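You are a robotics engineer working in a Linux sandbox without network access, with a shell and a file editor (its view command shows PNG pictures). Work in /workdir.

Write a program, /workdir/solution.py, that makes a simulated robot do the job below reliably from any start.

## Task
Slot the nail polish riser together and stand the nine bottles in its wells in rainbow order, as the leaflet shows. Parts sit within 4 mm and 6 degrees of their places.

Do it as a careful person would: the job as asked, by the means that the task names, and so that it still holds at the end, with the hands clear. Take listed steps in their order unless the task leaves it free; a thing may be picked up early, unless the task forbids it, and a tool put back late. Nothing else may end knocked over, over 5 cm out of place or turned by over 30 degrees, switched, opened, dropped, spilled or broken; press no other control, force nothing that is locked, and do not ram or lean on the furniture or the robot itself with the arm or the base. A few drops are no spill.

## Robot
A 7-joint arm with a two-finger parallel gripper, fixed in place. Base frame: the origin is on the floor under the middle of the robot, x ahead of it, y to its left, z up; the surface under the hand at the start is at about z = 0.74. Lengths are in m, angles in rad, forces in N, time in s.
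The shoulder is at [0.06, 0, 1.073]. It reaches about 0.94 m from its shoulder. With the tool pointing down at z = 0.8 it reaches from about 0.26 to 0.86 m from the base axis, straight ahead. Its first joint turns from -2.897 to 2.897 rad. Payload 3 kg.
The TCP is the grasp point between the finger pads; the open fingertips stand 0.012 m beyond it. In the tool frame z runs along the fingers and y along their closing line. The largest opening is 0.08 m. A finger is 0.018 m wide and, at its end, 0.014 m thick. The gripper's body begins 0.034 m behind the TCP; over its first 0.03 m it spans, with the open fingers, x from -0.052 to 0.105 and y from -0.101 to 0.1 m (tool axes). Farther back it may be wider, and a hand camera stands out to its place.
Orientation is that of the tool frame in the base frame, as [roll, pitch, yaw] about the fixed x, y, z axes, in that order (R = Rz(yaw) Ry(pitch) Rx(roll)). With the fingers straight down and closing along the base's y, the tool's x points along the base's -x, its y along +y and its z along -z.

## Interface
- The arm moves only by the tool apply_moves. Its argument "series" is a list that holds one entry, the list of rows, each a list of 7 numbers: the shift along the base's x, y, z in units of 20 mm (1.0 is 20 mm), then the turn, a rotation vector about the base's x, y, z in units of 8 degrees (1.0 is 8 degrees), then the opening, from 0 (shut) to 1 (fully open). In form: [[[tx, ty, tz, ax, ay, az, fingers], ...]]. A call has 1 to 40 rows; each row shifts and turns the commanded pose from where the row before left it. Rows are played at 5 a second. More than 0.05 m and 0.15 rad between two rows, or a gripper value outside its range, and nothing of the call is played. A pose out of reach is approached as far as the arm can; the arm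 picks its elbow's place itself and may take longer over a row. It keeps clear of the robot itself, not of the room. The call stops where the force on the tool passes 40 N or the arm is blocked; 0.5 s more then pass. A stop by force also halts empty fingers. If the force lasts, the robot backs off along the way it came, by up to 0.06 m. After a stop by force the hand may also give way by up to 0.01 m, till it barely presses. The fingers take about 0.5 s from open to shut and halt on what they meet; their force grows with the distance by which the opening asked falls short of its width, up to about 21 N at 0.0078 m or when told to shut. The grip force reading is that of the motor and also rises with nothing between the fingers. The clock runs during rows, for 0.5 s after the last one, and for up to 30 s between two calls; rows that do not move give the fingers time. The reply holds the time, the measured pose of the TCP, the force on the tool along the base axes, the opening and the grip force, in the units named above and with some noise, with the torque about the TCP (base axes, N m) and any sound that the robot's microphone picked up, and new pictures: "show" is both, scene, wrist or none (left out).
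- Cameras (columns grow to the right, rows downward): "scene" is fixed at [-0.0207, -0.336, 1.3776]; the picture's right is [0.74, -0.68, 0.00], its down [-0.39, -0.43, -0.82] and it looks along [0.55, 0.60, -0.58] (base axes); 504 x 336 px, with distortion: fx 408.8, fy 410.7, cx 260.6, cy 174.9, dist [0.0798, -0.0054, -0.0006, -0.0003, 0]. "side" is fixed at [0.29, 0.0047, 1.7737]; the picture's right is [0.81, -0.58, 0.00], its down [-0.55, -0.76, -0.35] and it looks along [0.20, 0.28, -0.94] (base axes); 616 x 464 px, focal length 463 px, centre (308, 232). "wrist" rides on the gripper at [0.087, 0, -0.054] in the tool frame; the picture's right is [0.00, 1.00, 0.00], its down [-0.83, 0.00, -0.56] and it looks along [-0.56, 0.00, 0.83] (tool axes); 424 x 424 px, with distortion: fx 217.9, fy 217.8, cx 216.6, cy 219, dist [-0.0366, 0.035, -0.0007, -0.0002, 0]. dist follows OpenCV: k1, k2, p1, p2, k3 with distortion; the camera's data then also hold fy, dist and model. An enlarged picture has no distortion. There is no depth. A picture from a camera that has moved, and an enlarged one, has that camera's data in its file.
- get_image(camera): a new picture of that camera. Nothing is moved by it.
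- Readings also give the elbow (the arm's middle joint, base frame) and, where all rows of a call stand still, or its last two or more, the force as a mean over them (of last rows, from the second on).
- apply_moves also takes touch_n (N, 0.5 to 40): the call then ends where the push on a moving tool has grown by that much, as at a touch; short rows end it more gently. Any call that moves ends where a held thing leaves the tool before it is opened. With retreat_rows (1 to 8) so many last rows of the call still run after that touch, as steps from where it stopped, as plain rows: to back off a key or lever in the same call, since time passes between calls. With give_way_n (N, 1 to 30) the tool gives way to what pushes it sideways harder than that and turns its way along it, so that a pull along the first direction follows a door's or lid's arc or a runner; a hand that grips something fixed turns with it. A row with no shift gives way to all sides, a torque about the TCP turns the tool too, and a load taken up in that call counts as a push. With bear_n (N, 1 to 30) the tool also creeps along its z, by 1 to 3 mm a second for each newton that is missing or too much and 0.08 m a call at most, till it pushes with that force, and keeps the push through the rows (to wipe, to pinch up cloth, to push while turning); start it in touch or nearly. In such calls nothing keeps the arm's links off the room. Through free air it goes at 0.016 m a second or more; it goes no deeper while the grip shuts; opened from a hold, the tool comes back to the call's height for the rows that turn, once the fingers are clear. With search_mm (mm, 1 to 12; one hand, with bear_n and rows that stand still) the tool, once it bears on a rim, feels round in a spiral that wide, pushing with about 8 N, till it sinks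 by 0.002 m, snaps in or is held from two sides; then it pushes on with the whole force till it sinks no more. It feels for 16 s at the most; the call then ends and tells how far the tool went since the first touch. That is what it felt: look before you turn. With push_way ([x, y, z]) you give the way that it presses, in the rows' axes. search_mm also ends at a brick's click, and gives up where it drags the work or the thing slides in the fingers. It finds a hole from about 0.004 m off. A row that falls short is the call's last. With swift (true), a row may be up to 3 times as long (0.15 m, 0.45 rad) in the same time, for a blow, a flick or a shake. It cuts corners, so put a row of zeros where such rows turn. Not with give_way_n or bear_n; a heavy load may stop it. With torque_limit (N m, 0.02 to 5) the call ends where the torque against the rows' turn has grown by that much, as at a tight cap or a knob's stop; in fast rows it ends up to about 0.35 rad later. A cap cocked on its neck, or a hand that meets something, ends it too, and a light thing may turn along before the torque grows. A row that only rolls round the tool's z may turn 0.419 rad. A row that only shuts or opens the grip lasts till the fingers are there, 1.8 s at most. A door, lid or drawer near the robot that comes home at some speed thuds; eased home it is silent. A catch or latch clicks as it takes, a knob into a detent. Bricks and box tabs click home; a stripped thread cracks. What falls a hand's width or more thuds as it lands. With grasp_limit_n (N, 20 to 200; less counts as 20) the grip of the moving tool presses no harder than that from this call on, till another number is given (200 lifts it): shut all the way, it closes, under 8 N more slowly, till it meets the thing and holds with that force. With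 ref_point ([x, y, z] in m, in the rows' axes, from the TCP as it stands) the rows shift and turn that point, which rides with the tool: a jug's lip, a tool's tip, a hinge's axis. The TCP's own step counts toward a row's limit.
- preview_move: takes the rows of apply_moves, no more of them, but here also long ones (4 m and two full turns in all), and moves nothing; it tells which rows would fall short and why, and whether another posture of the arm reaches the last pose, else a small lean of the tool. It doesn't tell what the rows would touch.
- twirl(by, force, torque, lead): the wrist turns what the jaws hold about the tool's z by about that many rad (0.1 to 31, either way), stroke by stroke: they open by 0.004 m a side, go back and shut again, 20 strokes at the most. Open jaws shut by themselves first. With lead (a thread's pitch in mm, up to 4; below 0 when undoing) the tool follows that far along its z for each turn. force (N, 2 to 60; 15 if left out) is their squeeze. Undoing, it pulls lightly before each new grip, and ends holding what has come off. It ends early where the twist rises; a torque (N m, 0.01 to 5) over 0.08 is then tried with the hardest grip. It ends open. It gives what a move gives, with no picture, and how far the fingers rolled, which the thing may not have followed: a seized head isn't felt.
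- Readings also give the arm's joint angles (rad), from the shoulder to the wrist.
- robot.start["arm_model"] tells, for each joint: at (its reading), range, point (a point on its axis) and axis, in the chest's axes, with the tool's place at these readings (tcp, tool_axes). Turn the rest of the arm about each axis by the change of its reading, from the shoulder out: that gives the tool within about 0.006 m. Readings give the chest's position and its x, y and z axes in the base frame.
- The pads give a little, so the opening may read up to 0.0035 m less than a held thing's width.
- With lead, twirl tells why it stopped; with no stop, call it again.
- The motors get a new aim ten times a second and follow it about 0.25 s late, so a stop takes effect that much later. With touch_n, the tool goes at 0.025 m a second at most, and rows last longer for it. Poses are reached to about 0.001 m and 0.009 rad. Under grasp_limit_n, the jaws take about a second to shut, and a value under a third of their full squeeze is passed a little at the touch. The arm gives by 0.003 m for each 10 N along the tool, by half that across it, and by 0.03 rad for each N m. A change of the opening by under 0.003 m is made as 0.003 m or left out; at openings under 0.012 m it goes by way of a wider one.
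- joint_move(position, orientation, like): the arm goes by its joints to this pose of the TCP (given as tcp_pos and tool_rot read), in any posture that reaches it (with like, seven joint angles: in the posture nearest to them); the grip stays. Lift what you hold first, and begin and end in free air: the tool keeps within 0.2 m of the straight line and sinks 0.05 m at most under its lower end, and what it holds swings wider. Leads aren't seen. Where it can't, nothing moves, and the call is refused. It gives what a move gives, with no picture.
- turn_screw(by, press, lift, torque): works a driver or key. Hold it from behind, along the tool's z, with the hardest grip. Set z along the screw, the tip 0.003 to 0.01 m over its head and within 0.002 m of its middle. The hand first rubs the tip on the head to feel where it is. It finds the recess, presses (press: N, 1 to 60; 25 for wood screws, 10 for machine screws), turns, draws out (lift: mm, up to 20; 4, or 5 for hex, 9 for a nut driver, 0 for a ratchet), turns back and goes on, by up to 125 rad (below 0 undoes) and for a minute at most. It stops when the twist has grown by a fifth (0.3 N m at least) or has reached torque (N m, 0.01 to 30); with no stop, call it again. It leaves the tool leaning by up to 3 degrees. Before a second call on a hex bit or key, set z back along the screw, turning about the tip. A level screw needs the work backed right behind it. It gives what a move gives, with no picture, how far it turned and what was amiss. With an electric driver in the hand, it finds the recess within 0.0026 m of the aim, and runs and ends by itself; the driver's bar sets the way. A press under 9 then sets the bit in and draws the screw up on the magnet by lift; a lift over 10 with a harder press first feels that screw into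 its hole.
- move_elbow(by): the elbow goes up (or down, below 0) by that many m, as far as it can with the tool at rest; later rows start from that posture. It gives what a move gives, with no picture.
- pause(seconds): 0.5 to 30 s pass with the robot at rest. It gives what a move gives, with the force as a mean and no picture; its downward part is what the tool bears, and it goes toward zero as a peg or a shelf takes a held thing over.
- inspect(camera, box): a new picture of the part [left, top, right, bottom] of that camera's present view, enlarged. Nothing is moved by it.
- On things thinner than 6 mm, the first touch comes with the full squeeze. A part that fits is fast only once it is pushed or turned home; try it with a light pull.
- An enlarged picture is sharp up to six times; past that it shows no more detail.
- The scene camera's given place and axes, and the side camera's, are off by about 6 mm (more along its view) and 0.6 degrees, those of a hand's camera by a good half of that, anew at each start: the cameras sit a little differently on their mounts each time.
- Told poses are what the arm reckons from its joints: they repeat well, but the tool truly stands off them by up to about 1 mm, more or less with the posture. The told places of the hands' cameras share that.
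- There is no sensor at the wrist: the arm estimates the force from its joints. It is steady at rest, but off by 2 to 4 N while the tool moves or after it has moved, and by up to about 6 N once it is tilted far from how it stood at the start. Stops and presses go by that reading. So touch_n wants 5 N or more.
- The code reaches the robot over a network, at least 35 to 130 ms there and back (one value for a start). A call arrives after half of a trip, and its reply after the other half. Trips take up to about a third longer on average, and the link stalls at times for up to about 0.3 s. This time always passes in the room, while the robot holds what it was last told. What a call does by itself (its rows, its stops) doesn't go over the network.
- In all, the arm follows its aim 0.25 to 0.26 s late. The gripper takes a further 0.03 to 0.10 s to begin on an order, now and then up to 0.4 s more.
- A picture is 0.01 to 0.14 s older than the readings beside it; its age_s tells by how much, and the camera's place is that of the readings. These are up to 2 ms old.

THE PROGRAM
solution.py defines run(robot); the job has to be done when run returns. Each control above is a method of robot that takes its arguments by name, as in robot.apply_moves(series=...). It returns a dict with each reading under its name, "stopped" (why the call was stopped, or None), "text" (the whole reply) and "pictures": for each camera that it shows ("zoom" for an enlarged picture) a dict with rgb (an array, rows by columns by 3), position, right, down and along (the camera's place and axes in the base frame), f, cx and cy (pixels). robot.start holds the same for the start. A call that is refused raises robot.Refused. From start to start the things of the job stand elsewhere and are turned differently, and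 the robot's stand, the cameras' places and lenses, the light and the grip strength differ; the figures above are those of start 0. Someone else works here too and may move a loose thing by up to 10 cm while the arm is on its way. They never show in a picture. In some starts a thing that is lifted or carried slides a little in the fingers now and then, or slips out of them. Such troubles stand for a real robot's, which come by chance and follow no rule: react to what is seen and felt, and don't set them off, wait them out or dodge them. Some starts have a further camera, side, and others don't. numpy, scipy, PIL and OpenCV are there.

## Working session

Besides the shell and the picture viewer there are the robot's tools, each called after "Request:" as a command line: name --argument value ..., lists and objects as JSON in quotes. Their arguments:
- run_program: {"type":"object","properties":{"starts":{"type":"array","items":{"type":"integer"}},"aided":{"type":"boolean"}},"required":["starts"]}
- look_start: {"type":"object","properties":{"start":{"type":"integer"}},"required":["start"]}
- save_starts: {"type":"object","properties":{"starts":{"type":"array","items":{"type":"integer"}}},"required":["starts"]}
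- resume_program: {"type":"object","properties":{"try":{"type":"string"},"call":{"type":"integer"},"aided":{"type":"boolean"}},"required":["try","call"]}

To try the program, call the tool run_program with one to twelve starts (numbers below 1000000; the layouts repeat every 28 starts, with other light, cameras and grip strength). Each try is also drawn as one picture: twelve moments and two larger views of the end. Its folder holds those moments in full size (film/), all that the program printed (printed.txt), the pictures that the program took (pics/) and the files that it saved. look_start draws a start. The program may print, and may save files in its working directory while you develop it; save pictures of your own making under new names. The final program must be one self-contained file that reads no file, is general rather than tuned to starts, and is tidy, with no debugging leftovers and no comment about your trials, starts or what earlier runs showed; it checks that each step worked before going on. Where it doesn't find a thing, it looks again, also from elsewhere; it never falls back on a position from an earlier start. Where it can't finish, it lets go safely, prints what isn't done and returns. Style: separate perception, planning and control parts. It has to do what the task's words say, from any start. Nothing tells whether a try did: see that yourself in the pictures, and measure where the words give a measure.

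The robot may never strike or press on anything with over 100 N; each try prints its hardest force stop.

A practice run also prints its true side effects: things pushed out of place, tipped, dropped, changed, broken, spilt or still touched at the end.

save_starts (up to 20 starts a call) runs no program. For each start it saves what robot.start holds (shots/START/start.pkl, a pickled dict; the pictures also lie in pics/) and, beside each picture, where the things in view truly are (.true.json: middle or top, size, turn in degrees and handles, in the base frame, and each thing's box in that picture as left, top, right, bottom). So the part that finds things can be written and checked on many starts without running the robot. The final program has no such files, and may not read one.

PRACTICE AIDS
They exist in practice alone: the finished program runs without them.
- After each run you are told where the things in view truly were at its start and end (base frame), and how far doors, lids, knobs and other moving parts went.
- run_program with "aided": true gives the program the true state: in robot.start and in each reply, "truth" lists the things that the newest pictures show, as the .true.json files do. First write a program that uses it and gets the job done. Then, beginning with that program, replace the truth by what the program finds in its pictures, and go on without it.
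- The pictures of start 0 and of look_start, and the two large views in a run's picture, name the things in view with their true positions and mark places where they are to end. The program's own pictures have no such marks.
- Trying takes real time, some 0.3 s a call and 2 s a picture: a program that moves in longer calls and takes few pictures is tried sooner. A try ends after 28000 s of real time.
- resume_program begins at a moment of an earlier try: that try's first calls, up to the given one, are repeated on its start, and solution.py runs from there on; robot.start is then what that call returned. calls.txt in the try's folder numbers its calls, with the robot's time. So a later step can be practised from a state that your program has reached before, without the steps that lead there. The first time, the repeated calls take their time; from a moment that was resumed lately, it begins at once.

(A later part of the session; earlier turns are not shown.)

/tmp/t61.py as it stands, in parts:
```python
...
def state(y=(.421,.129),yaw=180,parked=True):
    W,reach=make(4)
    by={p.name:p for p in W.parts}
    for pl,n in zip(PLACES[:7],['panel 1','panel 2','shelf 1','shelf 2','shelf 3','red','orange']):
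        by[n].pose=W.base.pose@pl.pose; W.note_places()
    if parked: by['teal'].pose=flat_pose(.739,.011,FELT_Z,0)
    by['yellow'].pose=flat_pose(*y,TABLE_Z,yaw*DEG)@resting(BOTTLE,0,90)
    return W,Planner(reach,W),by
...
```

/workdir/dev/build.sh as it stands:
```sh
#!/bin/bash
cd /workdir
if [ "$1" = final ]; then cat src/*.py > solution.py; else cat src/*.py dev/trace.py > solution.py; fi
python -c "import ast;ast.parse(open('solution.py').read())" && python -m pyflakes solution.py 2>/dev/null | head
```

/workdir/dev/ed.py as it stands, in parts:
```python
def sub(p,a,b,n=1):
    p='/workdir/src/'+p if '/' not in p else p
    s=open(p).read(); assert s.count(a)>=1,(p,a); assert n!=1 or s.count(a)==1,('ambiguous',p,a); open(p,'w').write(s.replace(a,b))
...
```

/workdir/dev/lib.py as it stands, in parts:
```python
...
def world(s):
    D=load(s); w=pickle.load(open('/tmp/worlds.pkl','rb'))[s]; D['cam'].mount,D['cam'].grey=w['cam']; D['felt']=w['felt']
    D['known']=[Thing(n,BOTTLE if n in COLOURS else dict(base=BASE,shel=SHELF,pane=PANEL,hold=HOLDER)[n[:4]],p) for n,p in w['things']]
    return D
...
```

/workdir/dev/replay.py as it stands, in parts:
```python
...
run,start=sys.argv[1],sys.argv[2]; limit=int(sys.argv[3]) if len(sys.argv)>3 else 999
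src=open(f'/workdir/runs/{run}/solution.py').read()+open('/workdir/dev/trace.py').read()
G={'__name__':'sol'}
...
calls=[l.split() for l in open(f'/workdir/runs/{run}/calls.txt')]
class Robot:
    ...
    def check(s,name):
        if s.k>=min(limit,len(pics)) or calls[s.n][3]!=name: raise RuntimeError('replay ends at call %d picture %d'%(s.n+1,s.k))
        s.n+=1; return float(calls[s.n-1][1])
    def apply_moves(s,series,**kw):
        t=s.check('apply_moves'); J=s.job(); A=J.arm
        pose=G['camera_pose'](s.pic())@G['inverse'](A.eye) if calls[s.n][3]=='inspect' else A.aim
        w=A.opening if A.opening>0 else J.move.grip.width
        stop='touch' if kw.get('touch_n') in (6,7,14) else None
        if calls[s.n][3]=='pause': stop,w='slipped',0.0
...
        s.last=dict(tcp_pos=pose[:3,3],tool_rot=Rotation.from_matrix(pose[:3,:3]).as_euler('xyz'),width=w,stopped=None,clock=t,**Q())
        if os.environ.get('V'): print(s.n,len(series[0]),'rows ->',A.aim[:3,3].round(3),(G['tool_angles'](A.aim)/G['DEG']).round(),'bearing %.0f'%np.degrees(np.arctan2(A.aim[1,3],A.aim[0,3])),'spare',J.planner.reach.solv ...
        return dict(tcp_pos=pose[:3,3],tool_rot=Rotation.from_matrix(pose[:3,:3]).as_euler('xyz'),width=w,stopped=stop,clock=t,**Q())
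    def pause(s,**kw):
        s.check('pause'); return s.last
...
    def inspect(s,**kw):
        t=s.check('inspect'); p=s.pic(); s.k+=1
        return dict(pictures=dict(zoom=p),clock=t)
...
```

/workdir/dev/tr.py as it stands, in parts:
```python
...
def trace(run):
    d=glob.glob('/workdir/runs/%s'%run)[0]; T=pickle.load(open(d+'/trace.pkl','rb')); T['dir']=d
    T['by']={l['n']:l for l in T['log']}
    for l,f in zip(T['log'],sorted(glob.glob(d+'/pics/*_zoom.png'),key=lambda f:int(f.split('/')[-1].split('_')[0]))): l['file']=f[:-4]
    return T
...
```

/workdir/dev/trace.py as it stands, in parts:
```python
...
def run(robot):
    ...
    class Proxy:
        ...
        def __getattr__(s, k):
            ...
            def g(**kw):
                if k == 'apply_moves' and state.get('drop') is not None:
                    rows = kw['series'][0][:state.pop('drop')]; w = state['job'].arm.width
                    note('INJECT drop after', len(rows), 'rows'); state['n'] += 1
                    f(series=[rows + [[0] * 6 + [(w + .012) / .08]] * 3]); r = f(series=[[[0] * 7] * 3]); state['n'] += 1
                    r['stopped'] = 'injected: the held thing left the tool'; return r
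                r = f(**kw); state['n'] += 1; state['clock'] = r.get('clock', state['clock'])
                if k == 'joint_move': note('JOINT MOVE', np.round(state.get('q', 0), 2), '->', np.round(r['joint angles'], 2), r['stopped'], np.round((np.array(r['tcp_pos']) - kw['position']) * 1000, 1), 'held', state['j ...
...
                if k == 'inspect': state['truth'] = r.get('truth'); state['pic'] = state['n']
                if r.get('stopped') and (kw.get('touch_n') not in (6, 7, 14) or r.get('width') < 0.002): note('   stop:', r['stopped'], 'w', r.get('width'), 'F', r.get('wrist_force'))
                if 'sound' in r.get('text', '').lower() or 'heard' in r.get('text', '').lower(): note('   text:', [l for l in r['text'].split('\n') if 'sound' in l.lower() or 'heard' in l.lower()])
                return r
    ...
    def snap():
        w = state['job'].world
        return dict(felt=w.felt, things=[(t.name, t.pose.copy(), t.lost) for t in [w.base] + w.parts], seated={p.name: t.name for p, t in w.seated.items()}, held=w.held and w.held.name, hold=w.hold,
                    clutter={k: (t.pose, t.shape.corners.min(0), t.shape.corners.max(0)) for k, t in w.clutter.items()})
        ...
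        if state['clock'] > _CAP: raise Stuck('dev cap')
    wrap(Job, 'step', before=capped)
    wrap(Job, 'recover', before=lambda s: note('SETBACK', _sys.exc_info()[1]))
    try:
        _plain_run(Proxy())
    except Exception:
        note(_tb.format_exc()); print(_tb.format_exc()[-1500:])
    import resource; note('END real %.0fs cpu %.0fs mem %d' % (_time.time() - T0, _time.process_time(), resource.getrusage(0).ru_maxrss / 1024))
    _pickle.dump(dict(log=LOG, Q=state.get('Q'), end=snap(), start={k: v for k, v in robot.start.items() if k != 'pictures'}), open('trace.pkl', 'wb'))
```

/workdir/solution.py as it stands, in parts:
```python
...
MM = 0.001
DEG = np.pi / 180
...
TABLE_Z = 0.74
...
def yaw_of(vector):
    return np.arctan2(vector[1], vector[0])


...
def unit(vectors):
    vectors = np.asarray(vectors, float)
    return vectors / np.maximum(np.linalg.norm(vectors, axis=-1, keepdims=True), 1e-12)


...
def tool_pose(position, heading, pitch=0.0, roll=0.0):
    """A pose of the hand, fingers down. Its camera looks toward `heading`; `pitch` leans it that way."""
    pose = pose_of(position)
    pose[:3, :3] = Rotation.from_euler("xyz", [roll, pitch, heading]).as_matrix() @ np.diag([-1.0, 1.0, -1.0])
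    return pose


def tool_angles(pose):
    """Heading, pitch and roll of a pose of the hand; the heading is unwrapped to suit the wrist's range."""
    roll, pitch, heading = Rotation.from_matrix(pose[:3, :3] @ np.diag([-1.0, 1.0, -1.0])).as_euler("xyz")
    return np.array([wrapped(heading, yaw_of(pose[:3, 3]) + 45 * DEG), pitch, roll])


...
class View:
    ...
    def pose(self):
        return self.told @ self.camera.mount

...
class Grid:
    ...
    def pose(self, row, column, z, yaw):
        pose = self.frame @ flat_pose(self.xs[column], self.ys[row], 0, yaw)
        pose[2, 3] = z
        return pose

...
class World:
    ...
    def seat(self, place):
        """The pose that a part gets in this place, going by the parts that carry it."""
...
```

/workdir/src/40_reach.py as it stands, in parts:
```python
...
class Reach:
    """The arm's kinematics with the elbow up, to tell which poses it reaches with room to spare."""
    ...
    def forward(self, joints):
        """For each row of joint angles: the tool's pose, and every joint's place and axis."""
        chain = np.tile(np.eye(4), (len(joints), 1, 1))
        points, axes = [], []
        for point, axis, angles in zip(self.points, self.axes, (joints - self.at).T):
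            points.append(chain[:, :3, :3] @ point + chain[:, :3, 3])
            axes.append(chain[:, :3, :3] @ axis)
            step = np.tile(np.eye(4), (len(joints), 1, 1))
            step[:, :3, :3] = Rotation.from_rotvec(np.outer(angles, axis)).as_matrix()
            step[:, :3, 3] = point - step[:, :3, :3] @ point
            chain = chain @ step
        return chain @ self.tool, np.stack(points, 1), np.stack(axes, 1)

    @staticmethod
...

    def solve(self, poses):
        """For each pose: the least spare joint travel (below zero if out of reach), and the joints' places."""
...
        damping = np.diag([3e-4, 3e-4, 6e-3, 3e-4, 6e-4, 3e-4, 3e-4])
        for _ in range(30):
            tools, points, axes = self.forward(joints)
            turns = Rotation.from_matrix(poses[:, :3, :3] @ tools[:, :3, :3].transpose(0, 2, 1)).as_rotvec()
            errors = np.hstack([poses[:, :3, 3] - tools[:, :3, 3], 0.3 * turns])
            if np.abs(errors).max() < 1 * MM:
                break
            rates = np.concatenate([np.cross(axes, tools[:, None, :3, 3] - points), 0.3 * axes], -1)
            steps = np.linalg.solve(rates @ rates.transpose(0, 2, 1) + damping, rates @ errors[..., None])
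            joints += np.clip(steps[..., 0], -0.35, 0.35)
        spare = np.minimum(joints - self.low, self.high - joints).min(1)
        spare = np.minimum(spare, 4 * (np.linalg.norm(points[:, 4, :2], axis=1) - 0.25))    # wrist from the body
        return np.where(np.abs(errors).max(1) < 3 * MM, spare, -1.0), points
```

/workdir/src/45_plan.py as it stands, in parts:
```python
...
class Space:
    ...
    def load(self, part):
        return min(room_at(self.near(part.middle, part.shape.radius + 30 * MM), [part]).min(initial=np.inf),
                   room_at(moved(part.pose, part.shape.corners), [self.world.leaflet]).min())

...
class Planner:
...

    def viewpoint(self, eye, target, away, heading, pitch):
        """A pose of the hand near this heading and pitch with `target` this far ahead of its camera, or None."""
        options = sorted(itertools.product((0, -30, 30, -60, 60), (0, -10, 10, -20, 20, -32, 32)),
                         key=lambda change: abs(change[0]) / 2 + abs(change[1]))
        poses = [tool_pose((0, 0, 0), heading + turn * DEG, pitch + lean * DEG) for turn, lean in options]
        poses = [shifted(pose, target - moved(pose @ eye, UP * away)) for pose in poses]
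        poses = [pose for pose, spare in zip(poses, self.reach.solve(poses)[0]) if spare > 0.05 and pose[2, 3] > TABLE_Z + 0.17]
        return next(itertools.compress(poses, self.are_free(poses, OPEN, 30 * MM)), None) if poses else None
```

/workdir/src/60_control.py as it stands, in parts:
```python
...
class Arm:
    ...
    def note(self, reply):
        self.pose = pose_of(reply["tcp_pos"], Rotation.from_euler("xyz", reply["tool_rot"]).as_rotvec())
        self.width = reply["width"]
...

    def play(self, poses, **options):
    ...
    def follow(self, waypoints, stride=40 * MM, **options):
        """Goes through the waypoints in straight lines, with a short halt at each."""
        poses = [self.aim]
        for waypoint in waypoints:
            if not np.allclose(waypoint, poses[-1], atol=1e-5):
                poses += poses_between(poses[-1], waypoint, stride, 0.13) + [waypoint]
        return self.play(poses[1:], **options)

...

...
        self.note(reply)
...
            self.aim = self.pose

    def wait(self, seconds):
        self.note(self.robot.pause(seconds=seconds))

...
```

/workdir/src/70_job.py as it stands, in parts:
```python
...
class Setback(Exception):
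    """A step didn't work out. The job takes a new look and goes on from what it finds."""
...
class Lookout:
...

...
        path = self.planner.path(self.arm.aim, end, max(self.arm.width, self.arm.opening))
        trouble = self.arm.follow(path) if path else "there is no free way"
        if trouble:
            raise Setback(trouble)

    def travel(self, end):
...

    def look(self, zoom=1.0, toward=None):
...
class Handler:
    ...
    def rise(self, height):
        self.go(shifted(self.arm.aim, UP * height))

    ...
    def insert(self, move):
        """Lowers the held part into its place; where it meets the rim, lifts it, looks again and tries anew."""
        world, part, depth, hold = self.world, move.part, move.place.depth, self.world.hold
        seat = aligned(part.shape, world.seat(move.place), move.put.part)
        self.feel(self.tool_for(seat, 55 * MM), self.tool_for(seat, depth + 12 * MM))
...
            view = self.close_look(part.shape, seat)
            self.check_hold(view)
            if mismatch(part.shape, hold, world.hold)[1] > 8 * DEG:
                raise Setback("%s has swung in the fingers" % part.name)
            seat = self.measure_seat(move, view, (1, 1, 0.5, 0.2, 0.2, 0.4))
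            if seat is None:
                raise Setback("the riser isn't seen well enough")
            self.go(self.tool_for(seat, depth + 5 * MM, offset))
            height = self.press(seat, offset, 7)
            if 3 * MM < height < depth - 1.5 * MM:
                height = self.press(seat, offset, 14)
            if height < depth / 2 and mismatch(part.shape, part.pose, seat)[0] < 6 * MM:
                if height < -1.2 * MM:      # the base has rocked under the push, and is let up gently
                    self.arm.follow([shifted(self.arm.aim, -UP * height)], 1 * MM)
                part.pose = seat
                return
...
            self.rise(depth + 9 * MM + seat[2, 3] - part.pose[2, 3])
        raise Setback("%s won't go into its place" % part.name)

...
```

```bash
cd /workdir; cat $(ls -d runs/*_start129 | tail -1)/printed.txt | cut -c1-200 | head -8; dev/build.sh final
```

```text
start 217.0 [ 0.582 -0.375  0.905] [-47.  -1.   0.] q [-1.187  0.572  0.623  1.84  -0.428  0.857  0.456] elbow [ 0.19  -0.193  1.302] None
   220.0 [ 0.561 -0.008  0.91 ] [30. -0.  0.] q [-1.22   0.328  1.187  2.37  -0.469  0.703 -0.208] elbow [ 0.177 -0.097  1.362] None
   221.4 [ 0.56  -0.007  0.789] [30. -0. -0.] q [-0.859  0.597  0.749  2.314 -0.864  0.531  0.068] elbow [ 0.251 -0.136  1.3  ] None
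   222.7 [ 0.562 -0.007  0.9  ] [30. -0.  0.] q [-1.171  0.349  1.131  2.367 -0.501  0.684 -0.183] elbow [ 0.184 -0.101  1.358] None
   224.3 [ 0.561 -0.007  1.034] [30.  0.  0.] q [-1.845  0.321  1.888  2.267 -0.363  1.012 -0.265] elbow [ 0.115 -0.094  1.381] None
   225.9 [ 0.528 -0.042  1.034] [44. 15.  0.] q [-1.85   0.288  1.894  2.225 -0.463  1.262 -0.489] elbow [ 0.117 -0.084  1.383] None
   229.3 [0.526 0.025 1.034] [-46.  15.  -0.] q [-1.998  0.229  2.028  2.258 -0.012  1.159  0.869] elbow [ 0.112 -0.064  1.389] None
   231.5 [ 0.531 -0.009  1.034] [-1. 10.  0.] q [-1.922  0.25   1.953  2.236 -0.23   1.189  0.183] elbow [ 0.115 -0.071  1.387] None
```

```bash
cd /workdir; diff -r src /tmp/src_025 && echo same; python - <<'EOF'
import glob,pickle
print(sorted(round(pickle.load(open(f,'rb'))['joint angles'][2],2) for f in glob.glob('/workdir/shots/*/start.pkl'))[::6])
import sys; sys.path.insert(0,'/workdir/dev')
from ed import *
sub('40_reach.py','''    def solve(self, poses):
''','''    @staticmethod
    def posture(pose):
        """The joint angles, roughly, that have the hand at this pose with the elbow up."""
        bearing = yaw_of(pose[:3, 3])
        return [bearing, 0.3, 0, 1.9, 0, 1.1, bearing - tool_angles(pose)[0]]

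    def solve(self, poses):
''')
sub('40_reach.py','''        poses = np.array(poses)
        bearings = np.arctan2(poses[:, 1, 3], poses[:, 0, 3])
        joints = np.tile([0, 0.3, 0, 1.9, 0, 1.1, 0.0], (len(poses), 1))
        joints[:, 0] = bearings
        joints[:, 6] = bearings - np.array([tool_angles(pose)[0] for pose in poses])
''','''        poses, joints = np.array(poses), np.array([self.posture(pose) for pose in poses])
''')
sub('45_plan.py','''    def viewpoint(self, eye''','''    @staticmethod
    def resting_pose(tool):
        """A pose of the hand high in free air, on the side of the robot on which it is now."""
        return tool_pose((*unit(tool[:2, 3]) * 0.56, TABLE_Z + 0.34), yaw_of(tool[:3, 3]))

    def viewpoint(self, eye''')
sub('60_control.py','''        self.width = reply["width"]
''','''        self.width = reply["width"]
        self.twist = abs(reply["joint angles"][2])      # of the upper arm: about zero while the elbow is up
''')
sub('60_control.py','''    def wait(self, seconds):''','''    def take_posture(self, joints):
        """Goes into the posture nearest to these joint angles in which the hand is where it is now."""
        angles = Rotation.from_matrix(self.aim[:3, :3]).as_euler("xyz")
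        reply = self.robot.joint_move(position=self.aim[:3, 3].tolist(), orientation=angles.tolist(),
                                      like=[float(angle) for angle in joints])
        self.note(reply)
        if reply["stopped"]:
            self.aim = self.pose

    def wait(self, seconds):''')
sub('70_job.py','''    def travel(self, end):
        path = self.planner.path(self.arm.aim, end, max(self.arm.width, self.arm.opening))
        trouble = self.arm.follow(path) if path else "there is no free way"
        if trouble:
            raise Setback(trouble)
''','''    def cross(self, end):
        path = self.planner.path(self.arm.aim, end, max(self.arm.width, self.arm.opening))
        trouble = self.arm.follow(path) if path else "there is no free way"
        if trouble:
            raise Setback(trouble)

    def travel(self, end):
        """Goes to a pose. Over many moves the elbow drifts sideways; it is then first brought up again, in free air."""
        if self.arm.twist > (1.2 if self.world.held else 0.5):
            rest = self.planner.resting_pose(self.arm.aim)
            self.cross(rest)
            with suppress(self.arm.robot.Refused):
                self.arm.take_posture(Reach.posture(rest))
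        self.cross(end)
''')
sub('70_job.py','''        for offset in np.array(self.TRIALS) * MM:
            view''','''        trials = list(self.TRIALS)
        while trials:
            offset = np.array(trials.pop(0)) * MM
            view''')
sub('70_job.py','''            self.rise(depth + 9 * MM + seat[2, 3] - part.pose[2, 3])
''','''            if part.pose[:3, 2] @ seat[:3, 1] > 0.7 * DEG:      # it has caught at its front, and belongs farther back
                trials.sort(key=lambda trial: (np.hypot(*trial), -trial[1]))
            self.rise(depth + 9 * MM + seat[2, 3] - part.pose[2, 3])
''')
# dev: log joints
s=open('/workdir/dev/trace.py').read()
s=s.replace("""                if k == 'inspect': state['truth']""","""                if k == 'joint_move': note('JOINT MOVE', np.round(state.get('q', 0), 2), '->', np.round(r['joint angles'], 2), r['stopped'], np.round((np.array(r['tcp_pos']) - kw['position']) * 1000, 1), 'held', state['job'].world.held and state['job'].world.held.name)
                if 'joint angles' in r: state['q'] = r['joint angles']; state.setdefault('Q', []).append((state['n'], r['joint angles']))
                if k == 'inspect': state['truth']""")
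s=s.replace("dict(log=LOG, end=snap(),","dict(log=LOG, Q=state.get('Q'), end=snap(),")
open('/workdir/dev/trace.py','w').write(s)
s=open('/workdir/dev/replay.py').read()
s=s.replace("width=w,stopped=None,clock=t)","width=w,stopped=None,clock=t,**Q())").replace("width=w,stopped=stop,clock=t)","width=w,stopped=stop,clock=t,**Q())")
s=s.replace("        s.last=dict(","        Q=lambda:{'joint angles':[0,0,2.0*(s.n+1<len(calls) and calls[s.n+1][3]=='joint_move' and calls[s.n][3]=='apply_moves' or s.n+2<len(calls) and calls[s.n+2][3]=='joint_move' and calls[s.n][3]=='inspect'),0,0,0,0]}\n        s.last=dict(")
s=s.replace("    def inspect(s","    def joint_move(s,**kw):\n        s.check('joint_move'); return dict(s.last,**{'joint angles':[0]*7})\n    def inspect(s")
open('/workdir/dev/replay.py','w').write(s)
EOF
sed -i 's/^_CAP = 1100/_CAP = 1500/' dev/trace.py; dev/build.sh; wc -l solution.py; OMP_NUM_THREADS=1 python /tmp/t63.py 1 0
```

```text
same
[-0.93, -0.12, -0.02, 0.0, 0.0, 0.01, 0.01, 0.02, 0.03]
2213 solution.py
0 30s  
```

```bash
cd /workdir; python - <<'EOF'
import glob,pickle
for f in glob.glob('/workdir/shots/*/start.pkl'):
    st=pickle.load(open(f,'rb')); q=st['joint angles']
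    if abs(q[2])>.25: print(f,q,st['tcp_pos'])
EOF
```

```text
/workdir/shots/8/start.pkl [0.469, -0.251, -0.922, 2.417, -0.257, 0.894, -0.272] [0.4784, -0.2103, 1.0062]
/workdir/shots/26/start.pkl [0.251, -0.213, -0.503, 2.379, -0.124, 0.955, -0.171] [0.5138, -0.1235, 1.0347]
/workdir/shots/13/start.pkl [1.234, -0.168, 0.284, 2.424, 0.061, 0.88, 1.478] [0.083, 0.4667, 1.0094]
/workdir/shots/80/start.pkl [0.508, -0.201, -0.927, 2.403, -0.211, 0.871, -0.274] [0.4919, -0.1986, 0.9999]
/workdir/shots/24/start.pkl [0.035, -0.412, -0.59, 2.423, -0.255, 1.082, -0.394] [0.419, -0.2453, 1.0728]
/workdir/shots/22/start.pkl [0.335, -0.304, -0.672, 2.566, -0.255, 0.834, -0.143] [0.4643, -0.1401, 0.9877]
```

Request:
run_program --starts '[135,136,137,138,139,157,148,162,143,146,150,153]'

```text
start 135: the program ran to its end; ended at 555 s after 290 calls; force stops 0; side effects: none; picture: runs/030_start135/film.png
truly, at the start (base frame, m): riser base middle [0.412, 0.597, 0.756], turned 48.0 degrees; stepped side panel middle [0.628, 0.315, 0.803], turned -45.0 degrees; stepped side panel middle [0.662, 0.281, 0.803], turned -45.0 degrees; riser shelf middle [0.112, 0.637, 0.753], turned -157.0 degrees; riser shelf middle [0.19, 0.783, 0.756], turned -45.0 degrees; riser shelf middle [0.244, 0.838, 0.756], turned -45.0 degrees; polish bottle middle [0.358, 0.284, 0.779], turned -8.0 degrees; polish bottle middle [0.557, 0.318, 0.787], turned 62.0 degrees; polish bottle middle [0.45, 0.405, 0.787], turned -45.0 degrees; polish bottle middle [0.634, 0.397, 0.787], turned -16.0 degrees; polish bottle middle [0.538, 0.493, 0.787], turned -45.0 degrees; polish bottle middle [0.494, 0.361, 0.787], turned -45.0 degrees; polish bottle middle [0.411, 0.353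, 0.779], turned 111.0 degrees; polish bottle middle [0.352, 0.381, 0.779], turned 104.0 degrees; polish bottle middle [0.566, 0.43, 0.787], turned 27.0 degrees
truly, at the end (base frame, m): riser base middle [0.412, 0.597, 0.756], turned 48.0 degrees; stepped side panel middle [0.341, 0.52, 0.804], turned 48.0 degrees; stepped side panel middle [0.482, 0.675, 0.804], turned 48.0 degrees; riser shelf middle [0.448, 0.565, 0.786], turned -132.0 degrees; riser shelf middle [0.412, 0.599, 0.816], turned -132.0 degrees; riser shelf middle [0.375, 0.632, 0.846], turned -132.0 degrees; polish bottle middle [0.334, 0.589, 0.883], turned 2.0 degrees; polish bottle middle [0.375, 0.633, 0.883], turned 110.0 degrees; polish bottle middle [0.415, 0.677, 0.883], turned -39.0 degrees; polish bottle middle [0.371, 0.555, 0.853], turned 31.0 degrees; polish bottle middle [0.413, 0.599, 0.853], turned 35.0 degrees; polish bottle middle [0.453, 0.643, 0.853], turned 42.0 degrees; polish bottle middle [0.408, 0.521, 0.823], turned -166.0 degrees; polish bottle middle [0.448, 0.565, 0.823], turned -166.0 degrees; polish bottle middle [0.488, 0.61, 0.823], turned 111.0 degrees; beige felt board middle [0.438, 0.636, 0.744], turned -45.0 degrees
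The riser is built and the nine bottles stand in rainbow order.

start 136: the program ran to its end; ended at 540 s after 291 calls; force stops 0; side effects: none; picture: runs/030_start136/film.png
truly, at the start (base frame, m): riser base middle [0.474, 0.151, 0.755], turned 7.0 degrees; stepped side panel middle [0.567, -0.221, 0.803], turned -90.0 degrees; stepped side panel middle [0.567, -0.269, 0.803], turned -90.0 degrees; riser shelf middle [0.438, 0.444, 0.753], turned 119.0 degrees; riser shelf middle [0.588, 0.42, 0.756], turned -90.0 degrees; riser shelf middle [0.665, 0.42, 0.756], turned -90.0 degrees; polish bottle middle [0.528, -0.032, 0.787], turned -161.0 degrees; polish bottle middle [0.629, -0.156, 0.787], turned -90.0 degrees; polish bottle middle [0.396, 0.001, 0.779], turned 141.0 degrees; polish bottle middle [0.567, -0.156, 0.787], turned -90.0 degrees; polish bottle middle [0.615, -0.026, 0.787], turned -139.0 degrees; polish bottle middle [0.462, 0.0, 0.779], turned 31.0 degrees; polish bottle middle [0.429, -0.087, 0.779], turned 163.0 degrees; polish bottle middle [0.505, -0.156, 0.787], turned -90.0 degrees; polish bottle middle [0.629, -0.094, 0.787], turned -90.0 degrees; beige felt board middle [0.66, 0.14, 0.744], turned -90.0 degrees
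truly, at the end (base frame, m): riser base middle [0.473, 0.151, 0.755], turned 7.0 degrees; stepped side panel middle [0.367, 0.138, 0.798], turned 7.0 degrees; stepped side panel middle [0.575, 0.165, 0.809], turned 7.0 degrees; riser shelf middle [0.463, 0.201, 0.845], turned 7.0 degrees; riser shelf middle [0.47, 0.152, 0.815], turned 7.0 degrees; riser shelf middle [0.478, 0.102, 0.786], turned 7.0 degrees; polish bottle middle [0.402, 0.193, 0.879], turned -150.0 degrees; polish bottle middle [0.461, 0.201, 0.882], turned -53.0 degrees; polish bottle middle [0.521, 0.209, 0.885], turned 148.0 degrees; polish bottle middle [0.409, 0.145, 0.849], turned -23.0 degrees; polish bottle middle [0.468, 0.152, 0.852], turned -55.0 degrees; polish bottle middle [0.528, 0.159, 0.856], turned -37.0 degrees; polish bottle middle [0.417, 0.095, 0.819], turned 107.0 degrees; polish bottle middle [0.476, 0.103, 0.823], turned 9.0 degrees; polish bottle middle [0.536, 0.109, 0.826], turned -119.0 degrees; beige felt board middle [0.66, 0.14, 0.744], turned -90.0 degrees
The riser is built and the nine bottles stand in rainbow order.

start 137: the program ran to its end; ended at 689 s after 318 calls; force stops 0; side effects: none; picture: runs/030_start137/film.png
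truly, at the start (base frame, m): riser base middle [0.658, 0.258, 0.756], turned 93.0 degrees; stepped side panel middle [0.567, -0.121, 0.803], turned -90.0 degrees; stepped side panel middle [0.567, -0.169, 0.803], turned -90.0 degrees; riser shelf middle [0.441, 0.422, 0.753], turned -131.0 degrees; riser shelf middle [0.588, 0.52, 0.756], turned -90.0 degrees; riser shelf middle [0.665, 0.52, 0.756], turned -90.0 degrees; polish bottle middle [0.424, 0.113, 0.779], turned 111.0 degrees; polish bottle middle [0.37, -0.034, 0.779], turned 75.0 degrees; polish bottle middle [0.51, 0.038, 0.787], turned -159.0 degrees; polish bottle middle [0.571, 0.019, 0.787], turned 152.0 degrees; polish bottle middle [0.527, 0.14, 0.787], turned 153.0 degrees; polish bottle middle [0.58, 0.072, 0.787], turned -104.0 degrees; polish bottle middle [0.382, 0.06, 0.779], turned 4.0 degrees; polish bottle middle [0.544, -0.042, 0.787], turned -33.0 degrees; polish bottle middle [0.629, 0.006, 0.787], turned -90.0 degrees; panel holder middle [0.577, -0.145, 0.756], turned -90.0 degrees
truly, at the end (base frame, m): riser base middle [0.658, 0.258, 0.756], turned 93.0 degrees; stepped side panel middle [0.653, 0.363, 0.804], turned -87.0 degrees; stepped side panel middle [0.663, 0.153, 0.804], turned -87.0 degrees; riser shelf middle [0.608, 0.255, 0.786], turned 93.0 degrees; riser shelf middle [0.658, 0.257, 0.816], turned -87.0 degrees; riser shelf middle [0.707, 0.26, 0.846], turned -87.0 degrees; polish bottle middle [0.703, 0.319, 0.883], turned -96.0 degrees; polish bottle middle [0.707, 0.259, 0.883], turned -7.0 degrees; polish bottle middle [0.711, 0.199, 0.883], turned 124.0 degrees; polish bottle middle [0.655, 0.317, 0.853], turned 79.0 degrees; polish bottle middle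 [0.658, 0.258, 0.853], turned 126.0 degrees; polish bottle middle [0.662, 0.197, 0.853], turned -123.0 degrees; polish bottle middle [0.605, 0.315, 0.823], turned 162.0 degrees; polish bottle middle [0.609, 0.255, 0.823], turned -40.0 degrees; polish bottle middle [0.611, 0.195, 0.823], turned -102.0 degrees; beige felt board middle [0.66, 0.24, 0.744], turned -90.0 degrees
Setback: stopped in row 3: the held thing left the tool; the commanded pose is now the measured one
Setback: stopped in row 4: the held thing left the tool; the commanded pose is now the measured one
The riser is built and the nine bottles stand in rainbow order.

start 138: the program ran to its end; ended at 490 s after 264 calls; force stops 0; side effects: none; picture: runs/030_start138/film.png
truly, at the start (base frame, m): riser base middle [0.64, 0.243, 0.756], turned 176.0 degrees; stepped side panel middle [0.567, -0.121, 0.803], turned -90.0 degrees; stepped side panel middle [0.567, -0.169, 0.803], turned -90.0 degrees; riser shelf middle [0.545, 0.479, 0.756], turned -105.0 degrees; riser shelf middle [0.36, 0.406, 0.748], turned -81.0 degrees; riser shelf middle [0.698, 0.477, 0.756], turned 122.0 degrees; polish bottle middle [0.412, 0.123, 0.779], turned -5.0 degrees; polish bottle middle [0.629, -0.056, 0.787], turned -90.0 degrees; polish bottle middle [0.435, -0.028, 0.779], turned -95.0 degrees; polish bottle middle [0.567, -0.056, 0.787], turned -90.0 degrees; polish bottle middle [0.597, 0.115, 0.787], turned -76.0 degrees; polish bottle middle [0.429, 0.035, 0.779], turned -169.0 degrees; polish bottle middle [0.525, 0.062, 0.787], turned -57.0 degrees; polish bottle middle [0.499, -0.064, 0.787], turned -48.0 degrees; polish bottle middle [0.629, 0.006, 0.787], turned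 -90.0 degrees; panel holder middle [0.577, -0.145, 0.756], turned -90.0 degrees
truly, at the end (base frame, m): riser base middle [0.64, 0.243, 0.756], turned 176.0 degrees; stepped side panel middle [0.535, 0.25, 0.804], turned -4.0 degrees; stepped side panel middle [0.745, 0.236, 0.804], turned -4.0 degrees; riser shelf middle [0.637, 0.193, 0.786], turned -3.0 degrees; riser shelf middle [0.641, 0.243, 0.816], turned 176.0 degrees; riser shelf middle [0.644, 0.293, 0.846], turned -3.0 degrees; polish bottle middle [0.585, 0.297, 0.883], turned -24.0 degrees; polish bottle middle [0.645, 0.293, 0.883], turned -74.0 degrees; polish bottle middle [0.704, 0.289, 0.883], turned -80.0 degrees; polish bottle middle [0.581, 0.247, 0.853], turned -43.0 degrees; polish bottle middle [0.641, 0.243, 0.853], turned -1.0 degrees; polish bottle middle [0.701, 0.238, 0.853], turned 123.0 degrees; polish bottle middle [0.578, 0.196, 0.823], turned -23.0 degrees; polish bottle middle [0.638, 0.193, 0.823], turned 32.0 degrees; polish bottle middle [0.696, 0.189, 0.823], turned -5.0 degrees; beige felt board middle [0.66, 0.24, 0.744], turned -90.0 degrees
The riser is built and the nine bottles stand in rainbow order.

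start 139: the program ran to its end; ended at 593 s after 298 calls; force stops 0; side effects: none; picture: runs/030_start139/film.png
truly, at the start (base frame, m): riser base middle [0.274, 0.479, 0.756], turned -138.0 degrees; stepped side panel middle [0.582, 0.282, 0.803], turned -45.0 degrees; stepped side panel middle [0.615, 0.248, 0.803], turned -45.0 degrees; riser shelf middle [0.092, 0.699, 0.756], turned -45.0 degrees; riser shelf middle [0.147, 0.754, 0.756], turned -45.0 degrees; riser shelf middle [0.202, 0.829, 0.756], turned -61.0 degrees; polish bottle middle [0.292, 0.284, 0.779], turned -167.0 degrees; polish bottle middle [0.58, 0.372, 0.787], turned -45.0 degrees; polish bottle middle [0.499, 0.454, 0.787], turned 156.0 degrees; polish bottle middle [0.536, 0.329, 0.787], turned -45.0 degrees; polish bottle middle [0.512, 0.281, 0.787], turned 133.0 degrees; polish bottle middle [0.352, 0.333, 0.779], turned 119.0 degrees; polish bottle middle [0.496, 0.355, 0.787], turned 37.0 degrees; polish bottle middle [0.464, 0.403, 0.787], turned 63.0 degrees; polish bottle middle [0.537, 0.416, 0.787], turned -45.0 degrees; panel holder middle [0.606, 0.272, 0.756], turned -45.0 degrees
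truly, at the end (base frame, m): riser base middle [0.274, 0.479, 0.756], turned -138.0 degrees; stepped side panel middle [0.352, 0.549, 0.804], turned 42.0 degrees; stepped side panel middle [0.195, 0.41, 0.804], turned 42.0 degrees; riser shelf middle [0.274, 0.48, 0.816], turned 41.0 degrees; riser shelf middle [0.24, 0.518, 0.846], turned -138.0 degrees; riser shelf middle [0.307, 0.443, 0.786], turned 42.0 degrees; polish bottle middle [0.196, 0.477, 0.883], turned -170.0 degrees; polish bottle middle [0.241, 0.518, 0.883], turned -7.0 degrees; polish bottle middle [0.286, 0.558, 0.883], turned 81.0 degrees; polish bottle middle [0.229, 0.441, 0.853], turned 25.0 degrees; polish bottle middle [0.273, 0.48, 0.853], turned -141.0 degrees; polish bottle middle [0.319, 0.52, 0.853], turned -168.0 degrees; polish bottle middle [0.261, 0.403, 0.823], turned 88.0 degrees; polish bottle middle [0.307, 0.443, 0.823], turned 102.0 degrees; polish bottle middle [0.351, 0.483, 0.823], turned 63.0 degrees; beige felt board middle [0.394, 0.605, 0.744], turned -45.0 degrees
Setback: stopped in row 10: the force on the tool changed by as much as was asked; the commanded pose now lies on the row's line, as far along as the tool got
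Setback: shelf 1 is no longer where it was
Setback: stopped in row 3: the held thing left the tool; the commanded pose is now the measured one
The riser is built and the nine bottles stand in rainbow order.

start 157: the program ran to its end; ended at 560 s after 290 calls; force stops 0; side effects: none; picture: runs/030_start157/film.png
truly, at the start (base frame, m): riser base middle [0.584, -0.376, 0.756], turned 133.0 degrees; stepped side panel middle [0.245, -0.557, 0.803], turned -135.0 degrees; stepped side panel middle [0.211, -0.591, 0.803], turned -135.0 degrees; riser shelf middle [0.562, -0.008, 0.748], turned -151.0 degrees; riser shelf middle [0.713, -0.119, 0.756], turned -135.0 degrees; riser shelf middle [0.815, -0.172, 0.756], turned 31.0 degrees; polish bottle middle [0.294, -0.501, 0.787], turned -154.0 degrees; polish bottle middle [0.41, -0.469, 0.787], turned -125.0 degrees; polish bottle middle [0.307, -0.407, 0.787], turned -13.0 degrees; polish bottle middle [0.21, -0.284, 0.779], turned -142.0 degrees; polish bottle middle [0.301, -0.281, 0.779], turned -134.0 degrees; polish bottle middle [0.234, -0.348, 0.779], turned 64.0 degrees; polish bottle middle [0.394, -0.324, 0.787], turned 124.0 degrees; polish bottle middle [0.207, -0.404, 0.755], turned -135.0 degrees; polish bottle middle [0.378, -0.511, 0.787], turned -135.0 degrees; beige felt board middle [0.566, -0.368, 0.744], turned -135.0 degrees
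truly, at the end (base frame, m): riser base middle [0.584, -0.376, 0.756], turned 133.0 degrees; stepped side panel middle [0.657, -0.453, 0.804], turned -46.0 degrees; stepped side panel middle [0.512, -0.3, 0.804], turned -47.0 degrees; riser shelf middle [0.622, -0.342, 0.846], turned 133.0 degrees; riser shelf middle [0.584, -0.377, 0.816], turned 133.0 degrees; riser shelf middle [0.548, -0.411, 0.786], turned -47.0 degrees; polish bottle middle [0.581, -0.299, 0.883], turned -148.0 degrees; polish bottle middle [0.622, -0.342, 0.883], turned -93.0 degrees; polish bottle middle [0.663, -0.386, 0.883], turned 23.0 degrees; polish bottle middle [0.544, -0.334, 0.853], turned 105.0 degrees; polish bottle middle [0.584, -0.377, 0.853], turned 148.0 degrees; polish bottle middle [0.625, -0.421, 0.853], turned 28.0 degrees; polish bottle middle [0.507, -0.368, 0.823], turned 161.0 degrees; polish bottle middle [0.548, -0.412, 0.823], turned -156.0 degrees; polish bottle middle [0.589, -0.455, 0.823], turned -52.0 degrees; beige felt board middle [0.566, -0.368, 0.744], turned -135.0 degrees
Setback: stopped in row 3: the held thing left the tool; the commanded pose is now the measured one
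Setback: pink is no longer where it was
The riser is built and the nine bottles stand in rainbow order.

start 148: the program ran to its end; ended at 594 s after 286 calls; force stops 0; side effects: none; picture: runs/030_start148/film.png
truly, at the start (base frame, m): riser base middle [0.66, 0.224, 0.756], turned 178.0 degrees; stepped side panel middle [0.617, -0.121, 0.803], turned -90.0 degrees; stepped side panel middle [0.617, -0.169, 0.803], turned -90.0 degrees; riser shelf middle [0.431, 0.49, 0.752], turned 28.0 degrees; riser shelf middle [0.638, 0.52, 0.756], turned -90.0 degrees; riser shelf middle [0.716, 0.504, 0.756], turned -98.0 degrees; polish bottle middle [0.617, 0.006, 0.787], turned -90.0 degrees; polish bottle middle [0.679, 0.061, 0.787], turned 9.0 degrees; polish bottle middle [0.478, 0.078, 0.755], turned -108.0 degrees; polish bottle middle [0.617, -0.056, 0.787], turned -90.0 degrees; polish bottle middle [0.393, 0.065, 0.779], turned 173.0 degrees; polish bottle middle [0.555, 0.006, 0.787], turned -90.0 degrees; polish bottle middle [0.463, 0.039, 0.779], turned -118.0 degrees; polish bottle middle [0.555, -0.056, 0.787], turned -90.0 degrees; polish bottle middle [0.695, 0.014, 0.787], turned 5.0 degrees; beige felt board middle [0.71, 0.24, 0.744], turned -90.0 degrees
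truly, at the end (base frame, m): riser base middle [0.66, 0.224, 0.756], turned 178.0 degrees; stepped side panel middle [0.556, 0.228, 0.804], turned -2.0 degrees; stepped side panel middle [0.765, 0.219, 0.804], turned -2.0 degrees; riser shelf middle [0.661, 0.224, 0.816], turned 178.0 degrees; riser shelf middle [0.659, 0.173, 0.786], turned 178.0 degrees; riser shelf middle [0.663, 0.274, 0.846], turned 177.0 degrees; polish bottle middle [0.604, 0.276, 0.883], turned -124.0 degrees; polish bottle middle [0.663, 0.273, 0.883], turned 31.0 degrees; polish bottle middle [0.723, 0.27, 0.883], turned 158.0 degrees; polish bottle middle [0.602, 0.227, 0.853], turned -72.0 degrees; polish bottle middle [0.662, 0.224, 0.853], turned 71.0 degrees; polish bottle middle [0.721, 0.221, 0.853], turned -4.0 degrees; polish bottle middle [0.599, 0.175, 0.823], turned -81.0 degrees; polish bottle middle [0.66, 0.174, 0.823], turned -11.0 degrees; polish bottle middle [0.72, 0.171, 0.823], turned 76.0 degrees; beige felt board middle [0.71, 0.24, 0.744], turned -90.0 degrees
The riser is built and the nine bottles stand in rainbow order.

start 162: the program ran to its end; ended at 601 s after 287 calls; force stops 0; side effects: none; picture: runs/030_start162/film.png
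truly, at the start (base frame, m): riser base middle [0.577, 0.19, 0.756], turned -90.0 degrees; stepped side panel middle [0.567, -0.171, 0.803], turned -90.0 degrees; stepped side panel middle [0.567, -0.219, 0.803], turned -90.0 degrees; riser shelf middle [0.423, 0.388, 0.753], turned -163.0 degrees; riser shelf middle [0.588, 0.47, 0.756], turned -90.0 degrees; riser shelf middle [0.665, 0.47, 0.756], turned -90.0 degrees; polish bottle middle [0.352, 0.037, 0.779], turned 115.0 degrees; polish bottle middle [0.61, -0.03, 0.787], turned -50.0 degrees; polish bottle middle [0.441, 0.08, 0.779], turned -126.0 degrees; polish bottle middle [0.567, -0.106, 0.787], turned -90.0 degrees; polish bottle middle [0.618, 0.026, 0.787], turned 25.0 degrees; polish bottle middle [0.531, -0.043, 0.787], turned 155.0 degrees; polish bottle middle [0.428, 0.01, 0.755], turned -87.0 degrees; polish bottle middle [0.505, -0.106, 0.787], turned -90.0 degrees; polish bottle middle [0.388, -0.088, 0.779], turned 157.0 degrees; beige felt board middle [0.66, 0.19, 0.744], turned -90.0 degrees
truly, at the end (base frame, m): riser base middle [0.577, 0.19, 0.756], turned -90.0 degrees; stepped side panel middle [0.578, 0.295, 0.804], turned -90.0 degrees; stepped side panel middle [0.578, 0.085, 0.804], turned -90.0 degrees; riser shelf middle [0.528, 0.191, 0.786], turned 90.0 degrees; riser shelf middle [0.628, 0.191, 0.846], turned -90.0 degrees; riser shelf middle [0.578, 0.191, 0.816], turned -90.0 degrees; polish bottle middle [0.628, 0.25, 0.883], turned 19.0 degrees; polish bottle middle [0.628, 0.191, 0.883], turned -153.0 degrees; polish bottle middle [0.627, 0.131, 0.883], turned 163.0 degrees; polish bottle middle [0.579, 0.251, 0.853], turned -109.0 degrees; polish bottle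 middle [0.578, 0.191, 0.853], turned -51.0 degrees; polish bottle middle [0.578, 0.132, 0.853], turned 158.0 degrees; polish bottle middle [0.527, 0.251, 0.823], turned 154.0 degrees; polish bottle middle [0.529, 0.191, 0.823], turned -94.0 degrees; polish bottle middle [0.528, 0.132, 0.823], turned 19.0 degrees; beige felt board middle [0.66, 0.19, 0.744], turned -90.0 degrees
The riser is built and the nine bottles stand in rainbow order.

start 143: the program ran to its end; ended at 552 s after 295 calls; force stops 0; side effects: none; picture: runs/030_start143/film.png
truly, at the start (base frame, m): riser base middle [0.584, 0.236, 0.756], turned -177.0 degrees; stepped side panel middle [0.617, -0.121, 0.803], turned -90.0 degrees; stepped side panel middle [0.617, -0.169, 0.803], turned -90.0 degrees; riser shelf middle [0.451, 0.5, 0.748], turned -82.0 degrees; riser shelf middle [0.638, 0.52, 0.756], turned -90.0 degrees; riser shelf middle [0.715, 0.52, 0.756], turned -90.0 degrees; polish bottle middle [0.617, 0.006, 0.787], turned -90.0 degrees; polish bottle middle [0.679, -0.056, 0.787], turned -90.0 degrees; polish bottle middle [0.555, 0.068, 0.787], turned -90.0 degrees; polish bottle middle [0.58, -0.058, 0.787], turned 93.0 degrees; polish bottle middle [0.439, 0.024, 0.779], turned -33.0 degrees; polish bottle middle [0.555, 0.006, 0.787], turned -90.0 degrees; polish bottle middle [0.635, 0.069, 0.787], turned 163.0 degrees; polish bottle middle [0.466, 0.079, 0.779], turned 108.0 degrees; polish bottle middle [0.679, 0.006, 0.787], turned -90.0 degrees; panel holder middle [0.627, -0.145, 0.756], turned -90.0 degrees
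truly, at the end (base frame, m): riser base middle [0.584, 0.236, 0.756], turned -177.0 degrees; stepped side panel middle [0.689, 0.242, 0.804], turned 3.0 degrees; stepped side panel middle [0.48, 0.23, 0.804], turned 3.0 degrees; riser shelf middle [0.588, 0.186, 0.786], turned -177.0 degrees; riser shelf middle [0.585, 0.235, 0.816], turned -177.0 degrees; riser shelf middle [0.582, 0.286, 0.846], turned 3.0 degrees; polish bottle middle [0.523, 0.281, 0.883], turned -73.0 degrees; polish bottle middle [0.583, 0.286, 0.883], turned -53.0 degrees; polish bottle middle [0.643, 0.289, 0.883], turned -123.0 degrees; polish bottle middle [0.526, 0.232, 0.853], turned 135.0 degrees; polish bottle middle [0.586, 0.236, 0.853], turned -78.0 degrees; polish bottle middle [0.646, 0.239, 0.853], turned -26.0 degrees; polish bottle middle [0.528, 0.183, 0.823], turned -170.0 degrees; polish bottle middle [0.588, 0.186, 0.823], turned 177.0 degrees; polish bottle middle [0.649, 0.189, 0.823], turned -133.0 degrees; beige felt board middle [0.71, 0.24, 0.744], turned -90.0 degrees
Setback: stopped in row 3: the held thing left the tool; the commanded pose is now the measured one
The riser is built and the nine bottles stand in rainbow order.

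start 146: the program ran to its end; ended at 561 s after 265 calls; force stops 0; side effects: none; picture: runs/030_start146/film.png
truly, at the start (base frame, m): riser base middle [0.577, 0.29, 0.756], turned -90.0 degrees; stepped side panel middle [0.567, -0.071, 0.803], turned -90.0 degrees; stepped side panel middle [0.567, -0.119, 0.803], turned -90.0 degrees; riser shelf middle [0.422, 0.49, 0.753], turned -161.0 degrees; riser shelf middle [0.588, 0.57, 0.756], turned -90.0 degrees; riser shelf middle [0.714, 0.547, 0.756], turned 96.0 degrees; polish bottle middle [0.381, 0.016, 0.779], turned 26.0 degrees; polish bottle middle [0.621, 0.025, 0.787], turned -89.0 degrees; polish bottle middle [0.499, 0.07, 0.787], turned -177.0 degrees; polish bottle middle [0.426, 0.084, 0.779], turned -52.0 degrees; polish bottle middle [0.629, 0.118, 0.787], turned -90.0 degrees; polish bottle middle [0.503, 0.015, 0.787], turned -19.0 degrees; polish bottle middle [0.567, 0.118, 0.787], turned -90.0 degrees; polish bottle middle [0.371, 0.168, 0.779], turned -95.0 degrees; polish bottle middle [0.554, 0.069, 0.787], turned -162.0 degrees; beige felt board middle [0.66, 0.29, 0.744], turned -90.0 degrees
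truly, at the end (base frame, m): riser base middle [0.577, 0.29, 0.756], turned -90.0 degrees; stepped side panel middle [0.577, 0.395, 0.804], turned -90.0 degrees; stepped side panel middle [0.578, 0.185, 0.804], turned -90.0 degrees; riser shelf middle [0.577, 0.29, 0.816], turned 90.0 degrees; riser shelf middle [0.528, 0.29, 0.786], turned -90.0 degrees; riser shelf middle [0.628, 0.29, 0.846], turned -90.0 degrees; polish bottle middle [0.628, 0.35, 0.883], turned -51.0 degrees; polish bottle middle [0.628, 0.291, 0.883], turned -164.0 degrees; polish bottle middle [0.629, 0.231, 0.883], turned 72.0 degrees; polish bottle middle [0.577, 0.349, 0.853], turned 102.0 degrees; polish bottle middle [0.578, 0.29, 0.853], turned 170.0 degrees; polish bottle middle [0.578, 0.23, 0.853], turned -35.0 degrees; polish bottle middle [0.528, 0.349, 0.823], turned -176.0 degrees; polish bottle middle [0.528, 0.29, 0.823], turned 31.0 degrees; polish bottle middle [0.529, 0.23, 0.823], turned 161.0 degrees; beige felt board middle [0.66, 0.29, 0.744], turned -90.0 degrees
The riser is built and the nine bottles stand in rainbow order.

start 150: the program ran to its end; ended at 481 s after 267 calls; force stops 0; side effects: none; picture: runs/030_start150/film.png
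truly, at the start (base frame, m): riser base middle [0.491, 0.144, 0.756], turned 145.0 degrees; stepped side panel middle [0.567, -0.221, 0.803], turned -90.0 degrees; stepped side panel middle [0.567, -0.269, 0.803], turned -90.0 degrees; riser shelf middle [0.418, 0.342, 0.753], turned -1.0 degrees; riser shelf middle [0.588, 0.42, 0.756], turned -90.0 degrees; riser shelf middle [0.704, 0.335, 0.756], turned -88.0 degrees; polish bottle middle [0.433, -0.044, 0.779], turned 36.0 degrees; polish bottle middle [0.629, -0.156, 0.787], turned -90.0 degrees; polish bottle middle [0.505, -0.032, 0.787], turned -90.0 degrees; polish bottle middle [0.499, -0.145, 0.787], turned -164.0 degrees; polish bottle middle [0.629, -0.032, 0.787], turned -90.0 degrees; polish bottle middle [0.518, -0.089, 0.787], turned -103.0 degrees; polish bottle middle [0.567, -0.032, 0.787], turned -90.0 degrees; polish bottle middle [0.442, -0.134, 0.779], turned -130.0 degrees; polish bottle middle [0.6, -0.101, 0.787], turned -86.0 degrees; panel holder middle [0.577, -0.245, 0.756], turned -90.0 degrees
truly, at the end (base frame, m): riser base middle [0.491, 0.144, 0.756], turned 145.0 degrees; stepped side panel middle [0.577, 0.084, 0.804], turned -35.0 degrees; stepped side panel middle [0.406, 0.205, 0.804], turned -35.0 degrees; riser shelf middle [0.521, 0.185, 0.846], turned -35.0 degrees; riser shelf middle [0.492, 0.145, 0.816], turned 145.0 degrees; riser shelf middle [0.463, 0.104, 0.786], turned 145.0 degrees; polish bottle middle [0.472, 0.219, 0.883], turned 6.0 degrees; polish bottle middle [0.521, 0.184, 0.883], turned -112.0 degrees; polish bottle middle [0.57, 0.149, 0.883], turned -137.0 degrees; polish bottle middle [0.443, 0.179, 0.853], turned -156.0 degrees; polish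 bottle middle [0.492, 0.145, 0.853], turned -17.0 degrees; polish bottle middle [0.542, 0.11, 0.853], turned -84.0 degrees; polish bottle middle [0.415, 0.139, 0.823], turned -77.0 degrees; polish bottle middle [0.464, 0.104, 0.823], turned -89.0 degrees; polish bottle middle [0.512, 0.069, 0.823], turned -37.0 degrees; beige felt board middle [0.66, 0.14, 0.744], turned -90.0 degrees
The riser is built and the nine bottles stand in rainbow order.

start 153: the program ran to its end; ended at 553 s after 299 calls; force stops 0; side effects: none; picture: runs/030_start153/film.png
truly, at the start (base frame, m): riser base middle [0.351, 0.64, 0.756], turned 136.0 degrees; stepped side panel middle [0.557, 0.315, 0.803], turned -45.0 degrees; stepped side panel middle [0.591, 0.281, 0.803], turned -45.0 degrees; riser shelf middle [0.209, 0.596, 0.756], turned -42.0 degrees; riser shelf middle [0.019, 0.614, 0.748], turned 123.0 degrees; riser shelf middle [0.173, 0.838, 0.756], turned -45.0 degrees; polish bottle middle [0.34, 0.465, 0.787], turned 87.0 degrees; polish bottle middle [0.328, 0.375, 0.779], turned 117.0 degrees; polish bottle middle [0.38, 0.405, 0.787], turned -45.0 degrees; polish bottle middle [0.46, 0.405, 0.787], turned 44.0 degrees; polish bottle middle [0.412, 0.45, 0.787], turned -96.0 degrees; polish bottle middle [0.548, 0.429, 0.787], turned 143.0 degrees; polish bottle middle [0.416, 0.359, 0.787], turned -131.0 degrees; polish bottle middle [0.519, 0.348, 0.787], turned -1.0 degrees; polish bottle middle [0.34, 0.262, 0.779], turned -10.0 degrees; beige felt board middle [0.368, 0.636, 0.744], turned -45.0 degrees
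truly, at the end (base frame, m): riser base middle [0.352, 0.64, 0.756], turned 136.0 degrees; stepped side panel middle [0.276, 0.713, 0.804], turned -44.0 degrees; stepped side panel middle [0.428, 0.568, 0.804], turned -44.0 degrees; riser shelf middle [0.353, 0.64, 0.816], turned -44.0 degrees; riser shelf middle [0.318, 0.604, 0.786], turned 136.0 degrees; riser shelf middle [0.387, 0.677, 0.846], turned -44.0 degrees; polish bottle middle [0.344, 0.717, 0.883], turned 5.0 degrees; polish bottle middle [0.387, 0.676, 0.883], turned 70.0 degrees; polish bottle middle [0.431, 0.635, 0.883], turned -151.0 degrees; polish bottle middle [0.31, 0.682, 0.853], turned 34.0 degrees; polish bottle middle [0.353, 0.64, 0.853], turned -113.0 degrees; polish bottle middle [0.396, 0.599, 0.853], turned 136.0 degrees; polish bottle middle [0.275, 0.645, 0.823], turned -170.0 degrees; polish bottle middle [0.318, 0.603, 0.823], turned -3.0 degrees; polish bottle middle [0.361, 0.562, 0.823], turned -152.0 degrees; beige felt board middle [0.368, 0.636, 0.744], turned -45.0 degrees
Setback: shelf 2 is no longer where it was
The riser is built and the nine bottles stand in rainbow order.
```

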